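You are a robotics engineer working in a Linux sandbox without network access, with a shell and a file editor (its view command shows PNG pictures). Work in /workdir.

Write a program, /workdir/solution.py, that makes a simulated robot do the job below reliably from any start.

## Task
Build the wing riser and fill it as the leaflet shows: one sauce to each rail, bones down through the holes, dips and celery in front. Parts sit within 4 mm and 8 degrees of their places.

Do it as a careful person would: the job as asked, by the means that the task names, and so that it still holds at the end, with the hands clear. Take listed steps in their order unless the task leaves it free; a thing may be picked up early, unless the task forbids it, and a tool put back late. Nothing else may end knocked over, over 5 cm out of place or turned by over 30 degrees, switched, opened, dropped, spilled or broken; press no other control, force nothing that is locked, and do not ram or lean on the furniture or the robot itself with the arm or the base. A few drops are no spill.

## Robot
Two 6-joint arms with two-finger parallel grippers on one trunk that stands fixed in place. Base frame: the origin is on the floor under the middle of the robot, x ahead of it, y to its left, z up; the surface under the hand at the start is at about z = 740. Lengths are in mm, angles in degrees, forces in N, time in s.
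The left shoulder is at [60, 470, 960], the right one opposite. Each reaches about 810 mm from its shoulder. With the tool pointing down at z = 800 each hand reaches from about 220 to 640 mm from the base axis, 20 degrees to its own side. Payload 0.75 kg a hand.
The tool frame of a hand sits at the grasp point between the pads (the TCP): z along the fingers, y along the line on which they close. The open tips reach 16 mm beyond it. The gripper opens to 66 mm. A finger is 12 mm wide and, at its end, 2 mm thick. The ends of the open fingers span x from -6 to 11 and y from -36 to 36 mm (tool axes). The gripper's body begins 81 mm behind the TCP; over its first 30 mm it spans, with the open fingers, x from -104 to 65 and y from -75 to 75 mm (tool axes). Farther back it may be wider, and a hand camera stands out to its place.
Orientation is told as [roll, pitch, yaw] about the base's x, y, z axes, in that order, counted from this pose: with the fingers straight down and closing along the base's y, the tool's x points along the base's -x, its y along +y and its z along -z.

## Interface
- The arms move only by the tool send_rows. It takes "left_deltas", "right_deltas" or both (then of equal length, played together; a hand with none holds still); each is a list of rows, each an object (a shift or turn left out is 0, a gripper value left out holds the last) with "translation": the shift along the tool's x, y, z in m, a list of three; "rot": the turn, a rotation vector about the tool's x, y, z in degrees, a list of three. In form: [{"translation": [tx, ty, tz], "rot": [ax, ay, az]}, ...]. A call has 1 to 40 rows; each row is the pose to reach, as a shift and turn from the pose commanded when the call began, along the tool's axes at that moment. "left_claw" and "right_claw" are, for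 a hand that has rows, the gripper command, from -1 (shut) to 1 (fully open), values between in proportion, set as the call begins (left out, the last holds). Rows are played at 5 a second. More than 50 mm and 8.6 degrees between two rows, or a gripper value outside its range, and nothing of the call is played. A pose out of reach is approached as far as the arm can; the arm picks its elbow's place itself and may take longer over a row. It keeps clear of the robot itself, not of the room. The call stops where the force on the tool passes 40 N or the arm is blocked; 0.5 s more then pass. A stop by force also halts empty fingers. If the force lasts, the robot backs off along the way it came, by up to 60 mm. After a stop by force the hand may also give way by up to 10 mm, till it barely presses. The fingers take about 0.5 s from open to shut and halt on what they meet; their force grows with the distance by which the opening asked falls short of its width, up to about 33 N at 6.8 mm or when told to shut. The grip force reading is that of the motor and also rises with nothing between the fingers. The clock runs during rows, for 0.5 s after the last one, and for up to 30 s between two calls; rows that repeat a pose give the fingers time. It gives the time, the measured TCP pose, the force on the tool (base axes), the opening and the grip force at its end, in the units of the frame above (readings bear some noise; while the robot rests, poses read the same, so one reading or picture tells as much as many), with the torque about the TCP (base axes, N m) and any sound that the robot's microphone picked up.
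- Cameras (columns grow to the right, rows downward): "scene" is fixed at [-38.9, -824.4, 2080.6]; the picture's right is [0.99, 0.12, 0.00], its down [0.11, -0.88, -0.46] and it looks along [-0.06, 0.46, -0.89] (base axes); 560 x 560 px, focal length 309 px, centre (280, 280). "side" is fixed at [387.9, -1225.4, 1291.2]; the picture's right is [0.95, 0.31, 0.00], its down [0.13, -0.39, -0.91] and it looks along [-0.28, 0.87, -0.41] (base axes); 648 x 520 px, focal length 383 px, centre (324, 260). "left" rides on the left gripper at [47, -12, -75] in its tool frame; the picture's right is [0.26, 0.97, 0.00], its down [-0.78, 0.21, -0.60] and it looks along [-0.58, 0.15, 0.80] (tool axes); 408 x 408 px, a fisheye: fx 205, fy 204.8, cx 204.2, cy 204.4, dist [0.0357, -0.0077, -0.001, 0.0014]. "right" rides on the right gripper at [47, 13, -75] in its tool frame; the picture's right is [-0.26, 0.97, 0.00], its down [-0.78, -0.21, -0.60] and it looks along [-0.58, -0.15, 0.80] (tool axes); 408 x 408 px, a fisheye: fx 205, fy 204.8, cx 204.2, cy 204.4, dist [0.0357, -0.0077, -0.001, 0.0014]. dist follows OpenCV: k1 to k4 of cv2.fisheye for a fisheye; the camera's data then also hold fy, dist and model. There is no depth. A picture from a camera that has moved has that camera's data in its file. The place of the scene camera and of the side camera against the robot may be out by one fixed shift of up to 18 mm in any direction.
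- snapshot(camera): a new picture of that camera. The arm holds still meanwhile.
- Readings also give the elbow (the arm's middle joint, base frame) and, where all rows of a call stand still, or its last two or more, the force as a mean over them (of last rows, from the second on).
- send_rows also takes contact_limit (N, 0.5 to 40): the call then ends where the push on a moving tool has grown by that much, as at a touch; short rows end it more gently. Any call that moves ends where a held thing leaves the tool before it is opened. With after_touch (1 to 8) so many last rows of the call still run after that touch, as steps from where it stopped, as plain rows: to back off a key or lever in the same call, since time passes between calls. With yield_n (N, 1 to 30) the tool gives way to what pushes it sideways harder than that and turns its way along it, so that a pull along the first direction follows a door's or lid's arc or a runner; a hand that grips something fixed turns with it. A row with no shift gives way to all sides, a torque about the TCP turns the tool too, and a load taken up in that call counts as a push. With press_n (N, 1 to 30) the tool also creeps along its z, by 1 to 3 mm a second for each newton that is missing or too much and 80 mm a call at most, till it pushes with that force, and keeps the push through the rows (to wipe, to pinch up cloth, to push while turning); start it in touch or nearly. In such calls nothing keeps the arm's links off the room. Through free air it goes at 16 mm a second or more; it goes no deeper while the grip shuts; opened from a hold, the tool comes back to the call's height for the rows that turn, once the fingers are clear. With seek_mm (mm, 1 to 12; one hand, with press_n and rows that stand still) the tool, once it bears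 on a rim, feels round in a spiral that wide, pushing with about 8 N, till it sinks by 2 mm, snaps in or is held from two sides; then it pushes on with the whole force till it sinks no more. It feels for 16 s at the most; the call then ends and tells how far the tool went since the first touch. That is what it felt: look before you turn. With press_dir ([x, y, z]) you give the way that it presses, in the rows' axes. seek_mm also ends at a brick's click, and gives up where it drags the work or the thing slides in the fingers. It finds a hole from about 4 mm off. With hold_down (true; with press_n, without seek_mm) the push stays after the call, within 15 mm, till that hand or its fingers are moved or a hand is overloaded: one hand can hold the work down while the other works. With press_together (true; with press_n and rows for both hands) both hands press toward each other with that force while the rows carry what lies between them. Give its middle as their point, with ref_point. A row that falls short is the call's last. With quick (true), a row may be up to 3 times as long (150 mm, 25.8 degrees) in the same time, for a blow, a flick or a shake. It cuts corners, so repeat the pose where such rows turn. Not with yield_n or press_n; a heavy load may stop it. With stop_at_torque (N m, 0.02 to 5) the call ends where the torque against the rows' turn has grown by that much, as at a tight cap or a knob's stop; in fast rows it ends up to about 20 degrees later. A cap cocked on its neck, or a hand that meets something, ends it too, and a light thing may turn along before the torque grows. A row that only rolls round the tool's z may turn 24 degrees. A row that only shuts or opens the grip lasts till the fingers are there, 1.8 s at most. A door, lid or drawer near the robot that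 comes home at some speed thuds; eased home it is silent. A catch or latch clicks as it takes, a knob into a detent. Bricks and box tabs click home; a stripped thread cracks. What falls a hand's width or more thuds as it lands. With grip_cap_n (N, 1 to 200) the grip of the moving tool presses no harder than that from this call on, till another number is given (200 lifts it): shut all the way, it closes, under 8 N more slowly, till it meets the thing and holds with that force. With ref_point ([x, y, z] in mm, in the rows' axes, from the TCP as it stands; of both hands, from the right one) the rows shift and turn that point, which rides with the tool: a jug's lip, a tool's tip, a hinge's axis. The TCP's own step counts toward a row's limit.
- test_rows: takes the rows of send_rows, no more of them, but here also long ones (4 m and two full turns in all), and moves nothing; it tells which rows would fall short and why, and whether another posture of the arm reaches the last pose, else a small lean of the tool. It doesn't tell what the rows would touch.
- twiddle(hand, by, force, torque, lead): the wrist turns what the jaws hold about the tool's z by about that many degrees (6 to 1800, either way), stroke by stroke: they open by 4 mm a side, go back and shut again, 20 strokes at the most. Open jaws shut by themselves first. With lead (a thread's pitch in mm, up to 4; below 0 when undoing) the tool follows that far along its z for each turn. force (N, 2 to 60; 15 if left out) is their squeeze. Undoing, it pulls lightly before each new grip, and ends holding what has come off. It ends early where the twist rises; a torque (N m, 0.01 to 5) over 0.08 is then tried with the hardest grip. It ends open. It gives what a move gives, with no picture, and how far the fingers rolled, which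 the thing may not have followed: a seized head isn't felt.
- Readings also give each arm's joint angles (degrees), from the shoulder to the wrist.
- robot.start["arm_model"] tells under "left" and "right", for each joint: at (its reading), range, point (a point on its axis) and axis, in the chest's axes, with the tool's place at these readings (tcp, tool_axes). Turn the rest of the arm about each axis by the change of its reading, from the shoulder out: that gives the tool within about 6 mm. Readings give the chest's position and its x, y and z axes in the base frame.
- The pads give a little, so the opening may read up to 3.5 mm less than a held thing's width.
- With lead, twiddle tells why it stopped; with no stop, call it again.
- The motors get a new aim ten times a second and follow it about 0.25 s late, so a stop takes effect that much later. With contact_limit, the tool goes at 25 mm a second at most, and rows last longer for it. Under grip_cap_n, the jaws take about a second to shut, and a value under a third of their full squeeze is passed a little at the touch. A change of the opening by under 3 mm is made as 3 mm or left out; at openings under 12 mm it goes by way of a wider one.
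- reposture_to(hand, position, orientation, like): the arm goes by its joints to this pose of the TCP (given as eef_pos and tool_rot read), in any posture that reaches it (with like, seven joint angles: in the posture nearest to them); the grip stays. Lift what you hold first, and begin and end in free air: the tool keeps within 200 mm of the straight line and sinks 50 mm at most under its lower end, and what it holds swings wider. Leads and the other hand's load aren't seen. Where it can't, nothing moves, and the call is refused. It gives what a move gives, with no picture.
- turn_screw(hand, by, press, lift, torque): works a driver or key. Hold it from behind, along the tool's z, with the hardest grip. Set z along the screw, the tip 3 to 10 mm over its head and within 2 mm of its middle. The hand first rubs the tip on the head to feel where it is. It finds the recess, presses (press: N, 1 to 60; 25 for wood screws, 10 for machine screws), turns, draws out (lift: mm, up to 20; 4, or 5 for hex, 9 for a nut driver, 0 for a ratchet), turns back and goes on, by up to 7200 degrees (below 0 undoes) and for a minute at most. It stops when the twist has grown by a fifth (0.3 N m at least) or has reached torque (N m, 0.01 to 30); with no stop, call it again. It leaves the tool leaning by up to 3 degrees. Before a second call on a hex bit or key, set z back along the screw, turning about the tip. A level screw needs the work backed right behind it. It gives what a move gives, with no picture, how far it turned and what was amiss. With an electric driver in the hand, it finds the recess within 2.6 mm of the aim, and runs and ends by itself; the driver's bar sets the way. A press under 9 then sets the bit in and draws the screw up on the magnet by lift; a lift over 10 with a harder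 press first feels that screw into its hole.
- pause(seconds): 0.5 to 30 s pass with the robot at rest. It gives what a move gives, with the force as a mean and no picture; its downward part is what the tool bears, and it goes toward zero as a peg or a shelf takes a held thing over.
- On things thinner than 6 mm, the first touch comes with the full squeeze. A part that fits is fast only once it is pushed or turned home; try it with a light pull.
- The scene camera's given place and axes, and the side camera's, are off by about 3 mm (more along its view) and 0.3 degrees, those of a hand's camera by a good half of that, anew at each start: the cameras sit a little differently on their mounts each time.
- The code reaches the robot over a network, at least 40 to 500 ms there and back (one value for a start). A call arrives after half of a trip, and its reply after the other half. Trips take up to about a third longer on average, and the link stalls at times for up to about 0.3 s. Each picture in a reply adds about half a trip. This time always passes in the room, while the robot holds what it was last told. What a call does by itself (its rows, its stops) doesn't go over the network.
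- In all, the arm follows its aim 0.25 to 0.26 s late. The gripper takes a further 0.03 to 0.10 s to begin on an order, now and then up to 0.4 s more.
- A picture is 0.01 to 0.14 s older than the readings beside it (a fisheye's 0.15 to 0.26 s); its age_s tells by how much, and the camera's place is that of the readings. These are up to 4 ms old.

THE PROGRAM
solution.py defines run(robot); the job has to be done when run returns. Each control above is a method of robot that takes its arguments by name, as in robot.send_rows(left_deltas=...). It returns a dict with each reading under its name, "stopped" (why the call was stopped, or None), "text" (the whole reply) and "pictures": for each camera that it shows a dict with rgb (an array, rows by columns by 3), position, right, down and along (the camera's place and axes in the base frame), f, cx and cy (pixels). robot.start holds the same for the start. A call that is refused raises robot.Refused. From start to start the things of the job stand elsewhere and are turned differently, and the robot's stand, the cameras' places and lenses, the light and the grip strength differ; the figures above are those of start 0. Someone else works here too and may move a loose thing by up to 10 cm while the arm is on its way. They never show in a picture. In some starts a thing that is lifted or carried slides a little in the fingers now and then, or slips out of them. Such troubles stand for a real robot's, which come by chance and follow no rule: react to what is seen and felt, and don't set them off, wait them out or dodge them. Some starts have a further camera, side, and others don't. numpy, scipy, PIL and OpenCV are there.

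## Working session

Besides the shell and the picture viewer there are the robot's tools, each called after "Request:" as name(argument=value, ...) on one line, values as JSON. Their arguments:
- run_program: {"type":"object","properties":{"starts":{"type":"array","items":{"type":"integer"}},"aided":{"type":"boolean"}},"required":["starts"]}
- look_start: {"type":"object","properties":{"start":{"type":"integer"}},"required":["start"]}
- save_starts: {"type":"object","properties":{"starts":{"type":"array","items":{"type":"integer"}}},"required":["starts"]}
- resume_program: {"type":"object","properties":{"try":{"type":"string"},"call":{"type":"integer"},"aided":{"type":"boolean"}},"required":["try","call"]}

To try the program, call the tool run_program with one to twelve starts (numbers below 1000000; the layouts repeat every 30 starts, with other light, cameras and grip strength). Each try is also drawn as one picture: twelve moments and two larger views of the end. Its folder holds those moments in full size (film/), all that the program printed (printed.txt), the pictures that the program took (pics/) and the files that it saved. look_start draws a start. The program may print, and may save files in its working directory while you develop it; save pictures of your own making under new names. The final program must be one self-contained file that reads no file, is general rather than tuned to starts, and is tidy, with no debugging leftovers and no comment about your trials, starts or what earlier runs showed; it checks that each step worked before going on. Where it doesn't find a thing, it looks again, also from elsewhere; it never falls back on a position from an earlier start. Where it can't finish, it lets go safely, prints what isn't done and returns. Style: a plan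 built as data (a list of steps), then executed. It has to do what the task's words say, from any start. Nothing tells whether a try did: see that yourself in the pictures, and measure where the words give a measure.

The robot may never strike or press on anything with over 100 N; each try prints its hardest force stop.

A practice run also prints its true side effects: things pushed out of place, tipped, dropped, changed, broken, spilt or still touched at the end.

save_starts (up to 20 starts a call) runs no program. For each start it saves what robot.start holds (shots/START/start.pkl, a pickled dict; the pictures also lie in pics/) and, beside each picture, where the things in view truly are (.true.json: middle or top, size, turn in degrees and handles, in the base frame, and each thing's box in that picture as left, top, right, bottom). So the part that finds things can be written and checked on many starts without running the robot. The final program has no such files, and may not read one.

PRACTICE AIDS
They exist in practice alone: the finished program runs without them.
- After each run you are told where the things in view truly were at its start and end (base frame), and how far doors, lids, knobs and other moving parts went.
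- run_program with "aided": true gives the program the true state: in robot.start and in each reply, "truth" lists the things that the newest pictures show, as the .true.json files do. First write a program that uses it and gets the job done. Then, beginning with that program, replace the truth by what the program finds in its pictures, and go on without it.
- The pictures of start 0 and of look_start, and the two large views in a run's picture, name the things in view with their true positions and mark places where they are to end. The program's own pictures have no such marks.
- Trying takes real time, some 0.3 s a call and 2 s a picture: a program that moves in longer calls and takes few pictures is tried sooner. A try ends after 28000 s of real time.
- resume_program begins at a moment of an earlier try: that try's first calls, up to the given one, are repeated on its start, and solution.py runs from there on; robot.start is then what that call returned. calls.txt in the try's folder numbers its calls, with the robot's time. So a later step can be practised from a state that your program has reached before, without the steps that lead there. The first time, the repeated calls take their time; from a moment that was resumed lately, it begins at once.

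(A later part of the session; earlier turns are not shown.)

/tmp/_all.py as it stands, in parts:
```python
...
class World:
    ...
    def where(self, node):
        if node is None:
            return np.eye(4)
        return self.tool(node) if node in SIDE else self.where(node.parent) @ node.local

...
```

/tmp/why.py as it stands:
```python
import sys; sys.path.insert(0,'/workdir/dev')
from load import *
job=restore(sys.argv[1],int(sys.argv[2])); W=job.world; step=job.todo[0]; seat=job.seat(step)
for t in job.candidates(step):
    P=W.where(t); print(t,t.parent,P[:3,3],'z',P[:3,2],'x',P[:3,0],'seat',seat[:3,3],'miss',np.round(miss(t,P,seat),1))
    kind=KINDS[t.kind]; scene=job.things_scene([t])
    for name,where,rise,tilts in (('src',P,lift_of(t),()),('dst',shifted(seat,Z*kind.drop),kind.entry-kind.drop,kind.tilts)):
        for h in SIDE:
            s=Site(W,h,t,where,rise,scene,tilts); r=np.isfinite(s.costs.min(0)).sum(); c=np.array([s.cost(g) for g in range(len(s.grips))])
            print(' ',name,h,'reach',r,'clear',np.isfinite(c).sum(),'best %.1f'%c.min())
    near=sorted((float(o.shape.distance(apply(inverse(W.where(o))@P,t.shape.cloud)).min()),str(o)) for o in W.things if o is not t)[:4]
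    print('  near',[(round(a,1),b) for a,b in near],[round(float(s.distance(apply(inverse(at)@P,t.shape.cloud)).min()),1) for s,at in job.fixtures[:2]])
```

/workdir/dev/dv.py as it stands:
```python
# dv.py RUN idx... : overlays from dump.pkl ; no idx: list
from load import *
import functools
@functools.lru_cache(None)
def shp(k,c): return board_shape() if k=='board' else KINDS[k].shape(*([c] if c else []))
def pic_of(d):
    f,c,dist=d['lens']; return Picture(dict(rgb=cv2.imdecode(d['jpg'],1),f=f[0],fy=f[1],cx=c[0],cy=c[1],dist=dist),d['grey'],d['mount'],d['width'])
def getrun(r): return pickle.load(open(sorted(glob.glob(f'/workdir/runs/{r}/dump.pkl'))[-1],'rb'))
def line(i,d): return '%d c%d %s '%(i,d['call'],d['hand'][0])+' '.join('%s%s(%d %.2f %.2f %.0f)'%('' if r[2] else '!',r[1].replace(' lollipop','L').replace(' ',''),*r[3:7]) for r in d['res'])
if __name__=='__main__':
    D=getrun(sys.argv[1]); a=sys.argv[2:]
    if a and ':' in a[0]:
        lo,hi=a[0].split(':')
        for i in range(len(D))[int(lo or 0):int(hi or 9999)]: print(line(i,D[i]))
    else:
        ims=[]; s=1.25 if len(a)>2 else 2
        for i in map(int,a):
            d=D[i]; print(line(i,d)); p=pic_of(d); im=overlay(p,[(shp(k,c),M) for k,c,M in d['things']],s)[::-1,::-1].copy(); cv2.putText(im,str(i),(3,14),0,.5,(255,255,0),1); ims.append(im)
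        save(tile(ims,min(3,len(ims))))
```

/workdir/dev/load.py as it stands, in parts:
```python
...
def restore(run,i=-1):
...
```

View /tmp/v.png

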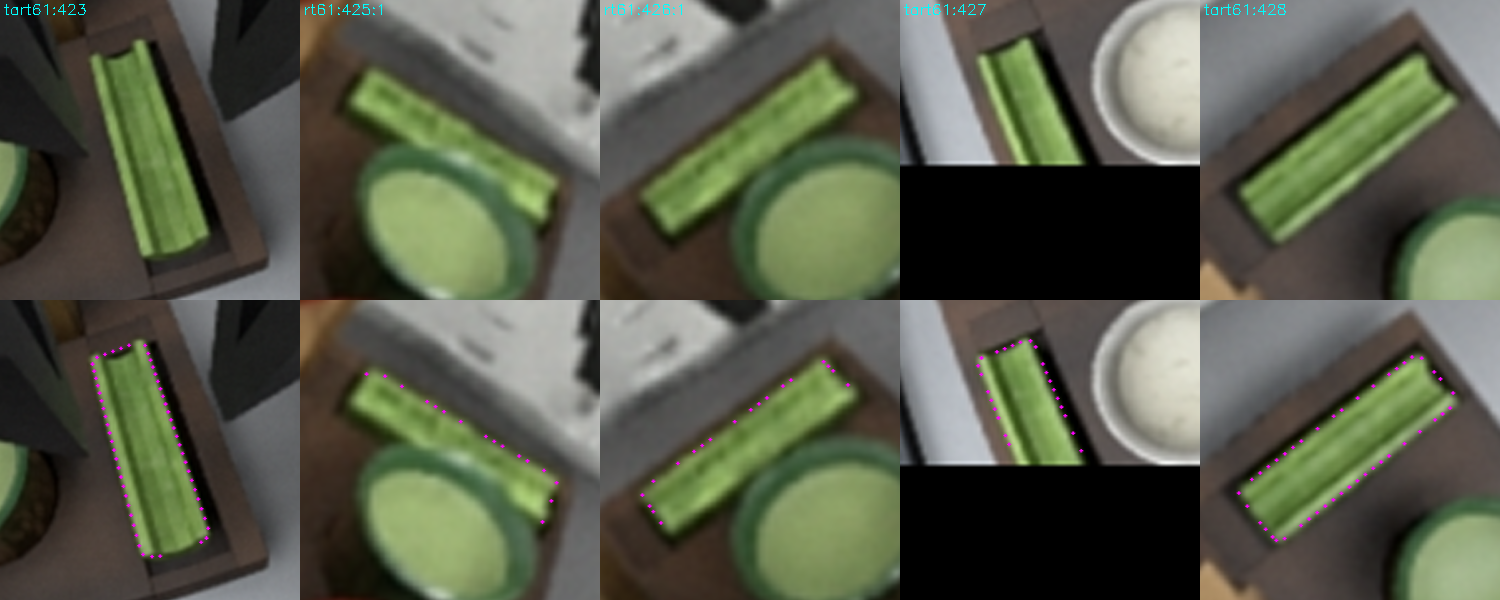

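```bash
cd /workdir/dev; python3 dv.py 021_start64 328:342 | sed 's/![a-zA-Z]*(0 0.00 0.00 0)//g; s/  */ /g' | cut -c1-200; python3 dv.py 021_start64 329 335 340 >/dev/null
```

```text
328 c821 l board(118 0.71 0.82 1) !rail(27 0.37 0.96 12) rail(34 0.76 0.95 0) redL(17 0.94 0.98 0) rail(39 0.62 0.89 2) !rail(120 0.79 0.93 50) rail(113 0.82 0.93 0) !side(8 1.00 1.00 0) pan(33 0.58 1
329 c822 r board(159 0.76 0.91 2) rail(95 0.97 1.00 12) redL(41 0.93 0.92 0) !side(8 0.75 0.99 3) rail(29 0.86 0.97 7) rail(40 0.68 0.90 3) brownL(44 0.93 0.97 3)
330 c824 l board(119 0.66 0.83 1) rail(23 1.00 1.00 19) redL(16 0.94 1.00 0) rail(60 0.82 0.85 19) rail(121 0.78 0.95 7) !side(9 0.89 1.00 0) pan(38 0.66 1.00 4) !side(3 0.00 0.76 0)
331 c825 r board(159 0.74 0.88 2) rail(94 0.95 1.00 8) redL(39 0.90 0.97 0) !side(8 0.75 0.99 2) rail(32 0.88 0.96 4) rail(35 0.71 0.88 3) brownL(43 1.00 0.97 2)
332 c827 l board(111 0.70 0.77 0) rail(25 0.88 0.97 19) redL(16 0.88 1.00 0) rail(66 0.83 0.90 21) rail(123 0.73 0.91 9) side(13 1.00 1.00 0) pan(38 0.61 1.00 3) !side(3 0.33 0.78 0)
333 c828 r board(161 0.73 0.90 4) rail(94 0.97 1.00 7) redL(33 0.97 0.95 0) !side(10 0.60 0.99 3) rail(31 0.87 0.96 5) rail(36 0.64 0.91 4) brownL(44 0.98 0.97 1)
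334 c830 l board(113 0.60 0.63 0) rail(26 0.85 0.87 16) redL(16 0.88 1.00 0) !rail(80 0.76 0.92 35) rail(81 0.79 0.93 0) rail(108 0.76 0.94 6) side(15 1.00 1.00 0) pan(27 0.93 1.00 2) !side(4 0.25 0.6
335 c831 r board(160 0.74 0.89 6) rail(89 0.97 0.99 20) redL(29 1.00 0.95 1) !side(10 0.70 0.98 3) rail(32 0.94 0.99 9) rail(38 0.71 0.87 2) brownL(44 0.95 0.98 1)
336 c833 l board(88 0.68 0.96 0) rail(30 0.67 0.72 4) redL(16 0.88 1.00 0) rail(101 0.84 0.96 22) rail(102 0.70 0.93 5) side(18 1.00 0.99 0) pan(31 0.87 1.00 1) !side(4 0.50 0.79 0)
337 c834 r board(159 0.75 0.87 1) rail(83 0.95 0.96 9) redL(20 1.00 0.89 0) !side(9 0.78 0.98 3) rail(31 0.94 0.99 7) rail(40 0.65 0.86 3) brownL(42 0.98 0.99 1)
338 c836 l board(85 0.69 0.97 0) rail(30 0.67 0.78 5) redL(17 0.76 0.99 0) rail(90 0.84 0.97 25) rail(86 0.64 0.87 5) side(16 1.00 1.00 0) pan(26 1.00 1.00 1) brownL(45 0.89 0.81 3)
339 c837 r board(158 0.76 0.87 1) rail(89 0.92 0.94 9) redL(17 0.94 0.77 0) !side(10 0.70 0.95 3) rail(31 0.94 0.99 8) rail(37 0.70 0.89 3) brownL(43 1.00 0.97 1)
340 c840 l board(114 0.69 0.94 1) rail(89 0.84 0.95 17) !redL(24 0.96 1.00 29) redL(29 1.00 1.00 9) !rail(109 0.90 0.96 40) rail(109 0.93 0.97 1) rail(112 0.86 0.96 5) side(14 1.00 1.00 0) pan(32 0.97
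341 c841 r board(158 0.73 0.90 5) rail(87 0.86 0.91 17) redL(31 0.94 0.90 1) !side(8 0.75 0.98 2) rail(32 0.94 0.97 4) rail(38 0.68 0.94 4) brownL(43 1.00 0.97 0)
```

View /tmp/v.png

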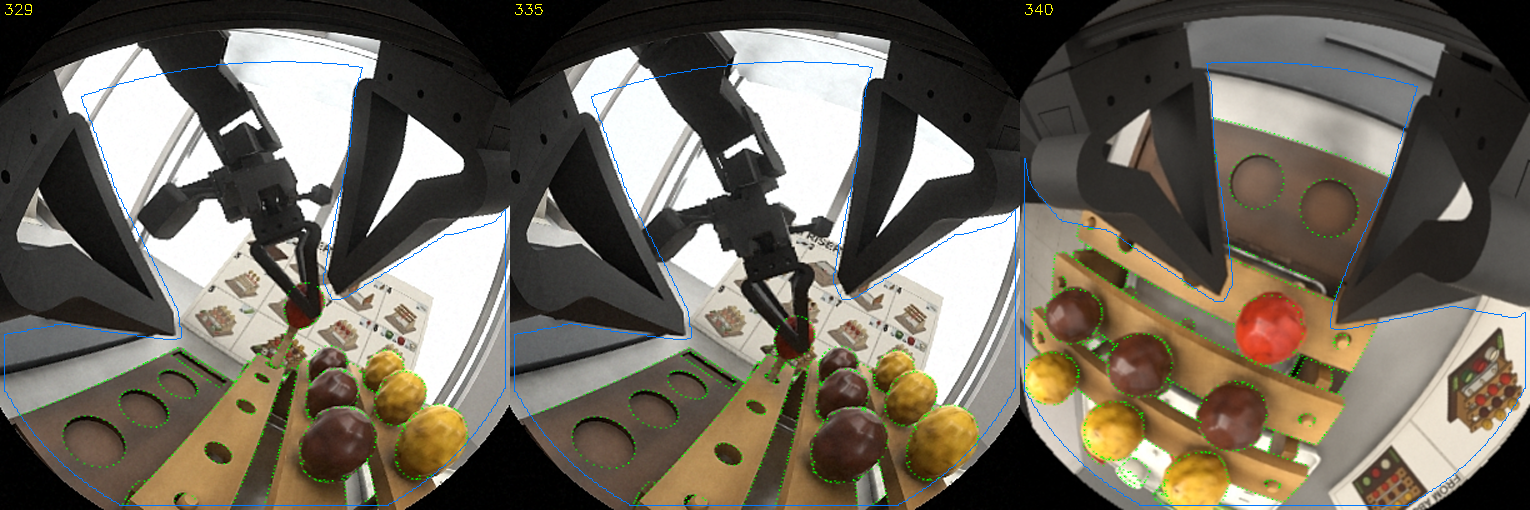

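```bash
cd /workdir/dev; python3 /tmp/why.py 021_start64 59 | head -1; python3 dv.py 021_start64 496:503 | grep -o "^[0-9]* c[0-9]* [lr]\|!\?redL([^)]*)" | tr '\n' ' '; python3 dv.py 021_start64 497 498 499 500 501 502 >/dev/null
```

```text
red lollipop board [567.41   2.2  840.92] z [-0.1  -0.14  0.98] x [-0.36  0.93  0.1 ] seat [568.57   3.69 841.23] miss [ 1.9 -0.3  9.6]
496 c1271 l redL(41 0.95 0.95 1) redL(41 0.98 0.97 1) redL(39 0.97 0.95 3) 497 c1274 l redL(29 0.97 0.95 0) redL(32 0.94 0.94 0) redL(26 1.00 1.00 1) 498 c1280 r redL(32 1.00 0.96 1) redL(28 0.89 0.89 1) redL(28 1.00 0.95 2) 499 c1283 r redL(31 0.77 0.79 0) redL(28 0.96 0.84 0) redL(19 0.95 0.97 0) 500 c1289 l redL(41 0.95 1.00 1) 501 c1291 l redL(38 0.97 1.00 1) 502 c1293 l redL(33 0.91 1.00 2) 
```

View /tmp/v.png

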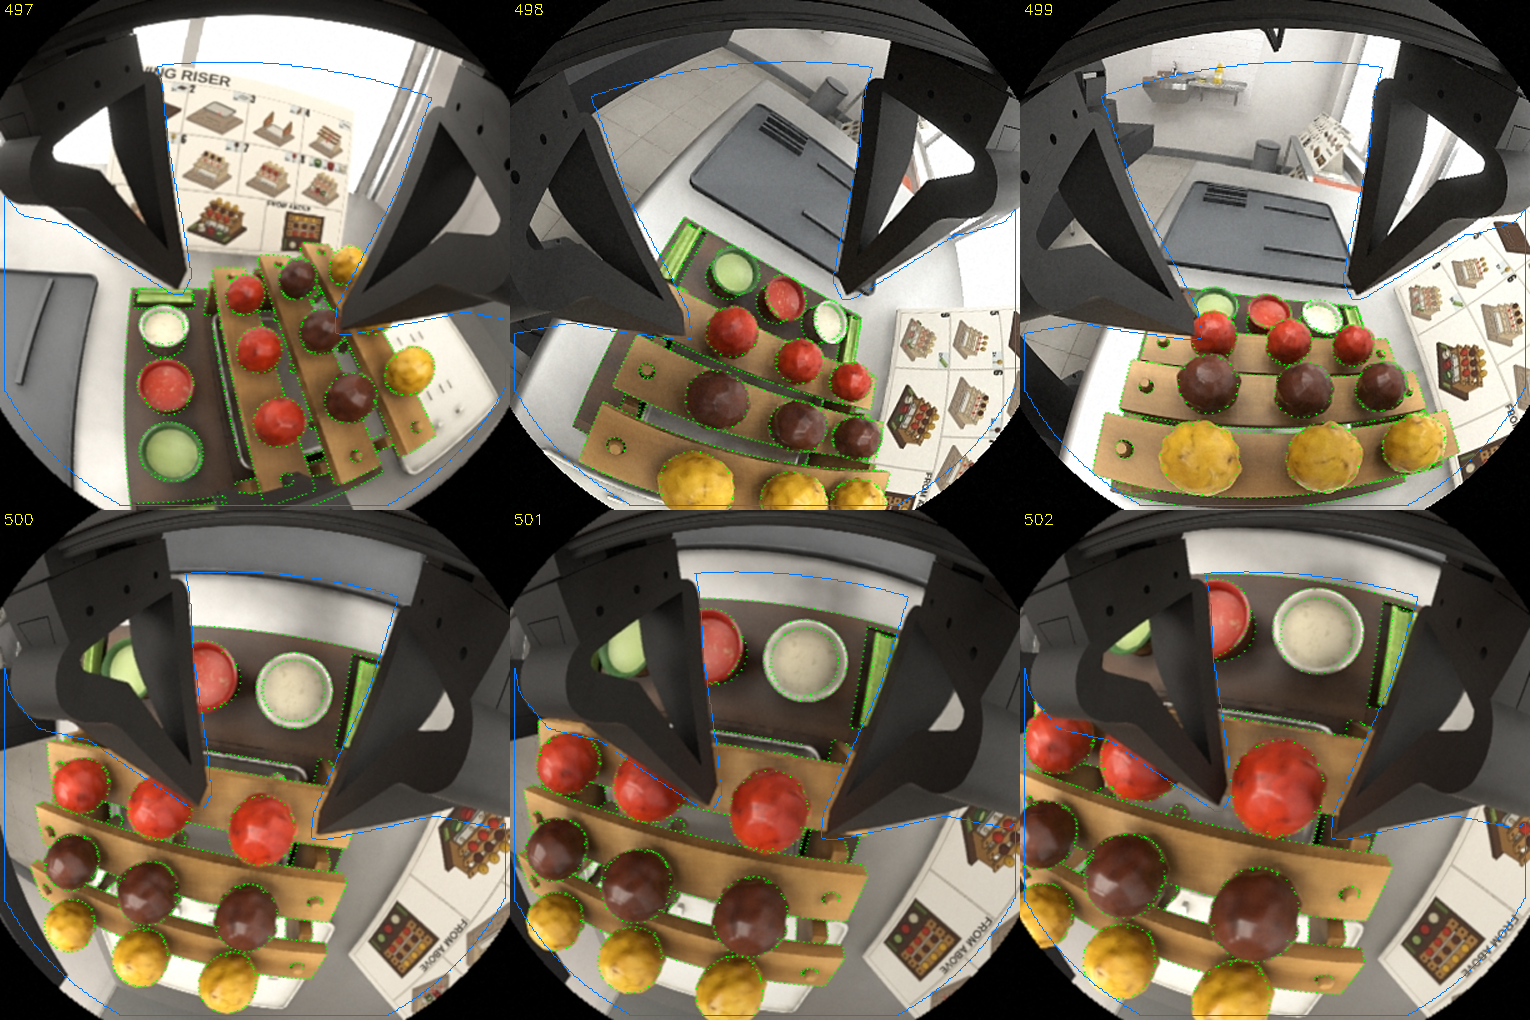

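```bash
cd /workdir/runs; sed -n '/STEP 5 /,$p' 021_start78/log.txt | grep -v "over w off" | cut -c1-120 | head -24; sed -n '/STEP 4 /,/STEP 5 /p' 021_start61/log.txt | grep -v "over w off" | cut -c1-130 | sed -n '5,45p'
```

```text
#16 c429 p194 t500 cpu49 STEP 5 rail None
  c429 p194 t500 pick l cost 7.1 lean 12 at [ 0.  61.7 12.8]
    c441 p197 t514 took w35.2 f32.9 local [-0.  -0.2 -0.  -1.3 -0.  -0.9]
  #17 c443 p198 t516 over cost 4.0 at [ -0.  -67.6   7.5]
    c458 p202 t539 took w35.0 f32.9 local [-0.  -0.  -0.   0.6  0.   0.5]
    c458 p202 t539 let go at w35.2
  #18 c464 p204 t547 put r cost 0.8 tilt 0
    c477 p210 t561 DOWN w off [-0.3 -0.4  8. ] rot [-0.  0. -0.] w34.8 F[-5. -1.  1.]
    c480 p212 t563 DOWN w off [ 0.3 -0.4  3.1] rot [ 0.4 -0.1 -0.2] w34.8 F[-7. -2.  5.]
    c492 p220 t572 DOWN w off [ 1.6  0.4 14.5] rot [ 0.4 -0.6 -0.3] w34.8 F[-4. -2.  3.]
    c504 p228 t582 DOWN w off [-0.4 -0.6  8.5] rot [-0.  -0.   0.2] w34.8 F[-6. -1.  1.]
    c507 p230 t584 DOWN w off [-0.5 -0.7  2.6] rot [ 0.3 -0.1  0.2] w34.8 F[-7. -2.  3.]
    c525 p242 t600 DOWN w off [-0.7  0.2 10. ] rot [-0.  0.  0.] w34.8 F[-3. -2.  1.]
    c528 p244 t602 DOWN w off [-0.8  0.2  2.6] rot [ 0.4 -0.4  0.1] w34.8 F[-5. -2.  4.]
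  #19 c529 p244 t604 TROUBLE the rail doesn't go into its place
#20 c538 p246 t620 cpu59 STEP 5 rail None
  #21 c538 p246 t620 put r cost 1.2 tilt 0
    c550 p252 t631 DOWN w off [-0.2 -0.9  9.5] rot [-0.1 -0.2  0.2] w34.8 F[-5. -1.  2.]
    c553 p254 t632 DOWN w off [ 0.4 -0.9  3. ] rot [ 0.3 -0.1  0.2] w34.8 F[-8. -2.  4.]
    c568 p264 t645 DOWN w off [-0.1  0.5  9.2] rot [ 0.2 -0.1 -0.1] w34.8 F[-4. -2.  3.]
    c571 p266 t647 DOWN w off [-0.6  1.6  3.8] rot [ 0.8 -0.1  0.2] w34.8 F[-7. -2.  5.]
    c589 p278 t663 DOWN w off [ 0.3 -0.7  9.4] rot [-0.  -0.1 -0.2] w34.8 F[-2. -0.  2.]
    c592 p280 t665 DOWN w off [ 0.5 -0.1  3.3] rot [ 0.5  0.2 -0.1] w34.8 F[-8. -2.  6.]
    c607 p290 t678 DOWN w off [ 0.1 -1.   8.8] rot [-0.2  0.2  0. ] w34.8 F[-4. -1.  2.]
  #12 c298 p115 t352 TROUBLE the left arm was stopped: stopped in row 4 (left hand): the held thing left the tool; the commanded p
  #13 c314 p119 t368 searched 0s [('rail', [-0.0, 9.0, -1.0, 581.0, 274.0, 751.0])] missing []
#14 c316 p119 t371 cpu37 STEP 4 rail None
  c316 p119 t371 pick l cost 4.7 lean 21 at [-8.5 29.  17.8]
    c327 p122 t388 caught up rail
    c331 p122 t393 let go at w41.0
  #15 c333 p122 t396 TROUBLE the fingers miss the rail
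#16 c333 p122 t396 cpu41 STEP 4 rail None
  c333 p122 t396 pick l cost 2.1 lean 36 at [ 0.  34.7 11.5]
    c344 p125 t418 took w35.1 f33.0 local [-0.   0.  -0.  -1.1  0.   0.1]
  #17 c346 p126 t419 put l cost 1.0 tilt 0
    c362 p134 t439 DOWN w off [-0.9  0.3  0.7] rot [0.  0.7 0.2] w34.7 F[ 7. -5.  2.]
    c365 p136 t441 caught up rail
    c365 p136 t441 DOWN w off [-0.9 -0.7  0.8] rot [-0.3 -0.1  0. ] w34.7 F[ 4. -3.  4.]
    c368 p137 t444 caught up rail
    c369 p138 t444 caught up rail
    c371 p138 t449 free off [-0.9  2.3 -6.9] rot [ 3.8 -0.9  0.3] w46.0 F[ 7. -5. -2.]
  #18 c371 p138 t449 TROUBLE the rail doesn't sit in its place
#19 c371 p138 t449 cpu49 STEP 4 rail None
  c371 p138 t449 pick r cost 1.1 lean 40 at [  0.  -19.7  11.5]
  #20 c377 p139 t461 TROUBLE the rail is not where it was
  #21 c392 p143 t478 searched 0s [('rail', [-0.0, 1.0, 2.0, 548.0, -30.0, 830.0])] missing []
#22 c394 p143 t481 cpu53 STEP 4 rail None
#23 c394 p143 t481 cpu53 STEP 5 rail None
```

```bash
cd /workdir/dev; sed -n '/#17 /,/#18 /p' ../runs/021_start61/log.txt | grep "over w" | cut -c1-100; python3 dv.py 021_start61 130:138 | sed 's/![a-zA-Z]*(0 0.00 0.00 0)//g; s/  */ /g' | cut -c1-220; python3 dv.py 021_start61 131 133 134 135 136 137 >/dev/null
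```

```text
    c356 p130 t434 over w off [ 0.4  0.9 17.7] rot [0.3 0.2 0.5] w35.1 F[-3.  2.  1.]
    c359 p132 t437 over w off [-0.6  0.6 16.9] rot [ 0.4  0.2 -0.2] w35.1 F[-5.  3. -0.]
130 c358 l board(141 0.87 0.96 0) side(22 1.00 1.00 1) !side(6 1.00 0.98 0) rail(123 0.98 1.00 0) rail(103 0.95 1.00 1) pan(53 0.91 1.00 0) 
131 c359 r board(98 0.71 0.91 1) side(22 0.86 0.99 0) side(24 0.96 0.94 0) rail(121 0.91 0.95 1) rail(124 0.92 1.00 1) pan(37 0.97 1.00 0) 
132 c361 l board(145 0.87 0.95 0) side(13 1.00 1.00 1) !side(7 1.00 0.97 1) rail(111 0.96 1.00 0) rail(98 0.96 1.00 1) pan(49 0.92 1.00 1) 
133 c362 r board(98 0.71 0.90 1) side(14 0.79 0.99 0) side(18 1.00 0.95 0) rail(112 0.96 0.96 0) rail(119 0.92 1.00 3) pan(34 0.91 1.00 0) 
134 c364 l board(142 0.85 0.96 1) side(15 0.87 1.00 5) !side(8 0.50 0.83 0) rail(107 0.94 1.00 1) !rail(95 0.97 1.00 53) rail(94 0.97 1.00 0) pan(48 0.75 1.00 6) 
135 c365 r board(96 0.73 0.85 5) !side(11 0.82 0.94 7) side(18 0.94 0.94 1) rail(106 0.92 0.95 8) rail(124 0.92 1.00 13) pan(34 0.97 1.00 1) 
136 c368 l board(179 0.75 0.80 9) side(16 0.69 1.00 1) !side(7 0.57 0.98 5) rail(114 0.69 1.00 0) !rail(101 0.80 0.98 123) rail(103 0.94 1.00 0) pan(52 0.75 1.00 10) 
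137 c369 r board(89 0.72 0.98 6) !side(7 0.86 1.00 3) side(26 0.77 0.80 0) !rail(131 0.78 0.76 96) !rail(124 0.89 0.99 35) rail(119 0.92 1.00 3) pan(35 0.97 1.00 16) 
```

View /tmp/v.png

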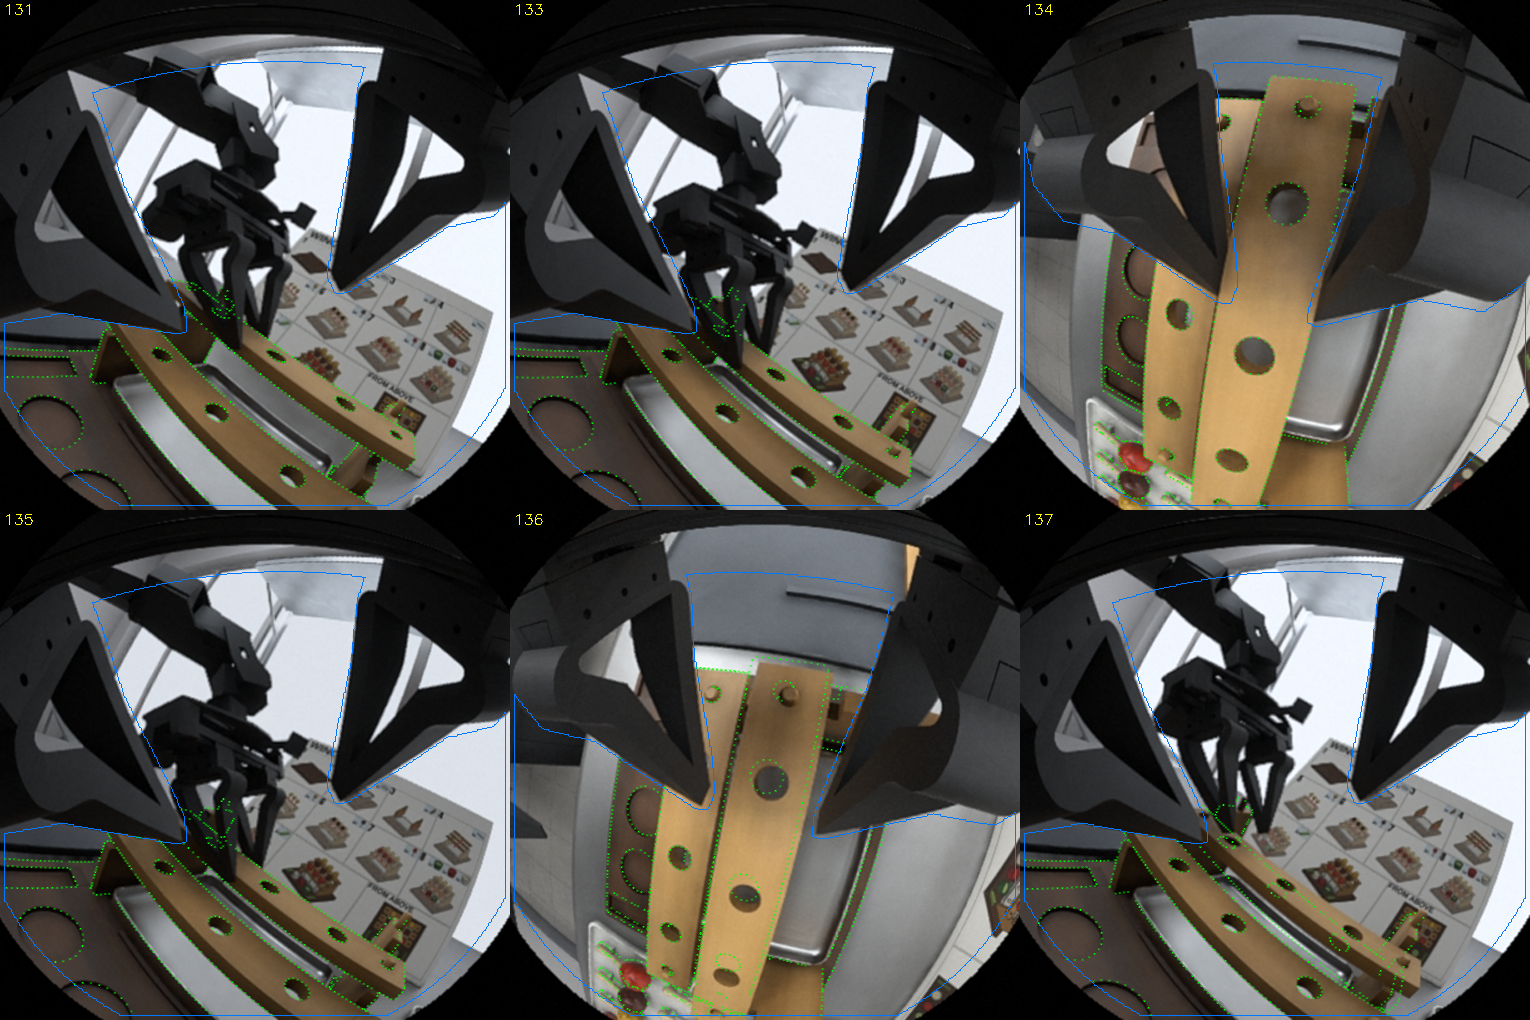

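```bash
cd /workdir/dev; python3 - <<'E'
from load import *
for r,a,b,k,c in (('021_start64',1,45,'cup','pale'),('021_start64',42,45,'cup','pale')):
    for i in (a,b):
        j=restore(r,i); print([j.world.where(t)[:3,3] for t in j.world.things if t.kind==k and t.colour==c],end=' ')
    print()
E
python3 dv.py 021_start64 392:393 | cut -c1-200; python3 /tmp/zoom.py cup 021_start64:392 021_start64:397 021_start64:399 >/dev/null
```

```text
[] [array([ 464.31, -359.55,  741.14])] 
[array([ 463.79, -390.31,  742.62])] [array([ 464.31, -359.55,  741.14])] 
392 c968 r redcup(56 0.96 0.99 1) !palecup(89 0.42 1.00 4) greencup(43 0.79 0.95 0) celery(23 0.96 1.00 3) celery(19 0.95 0.98 2)
```

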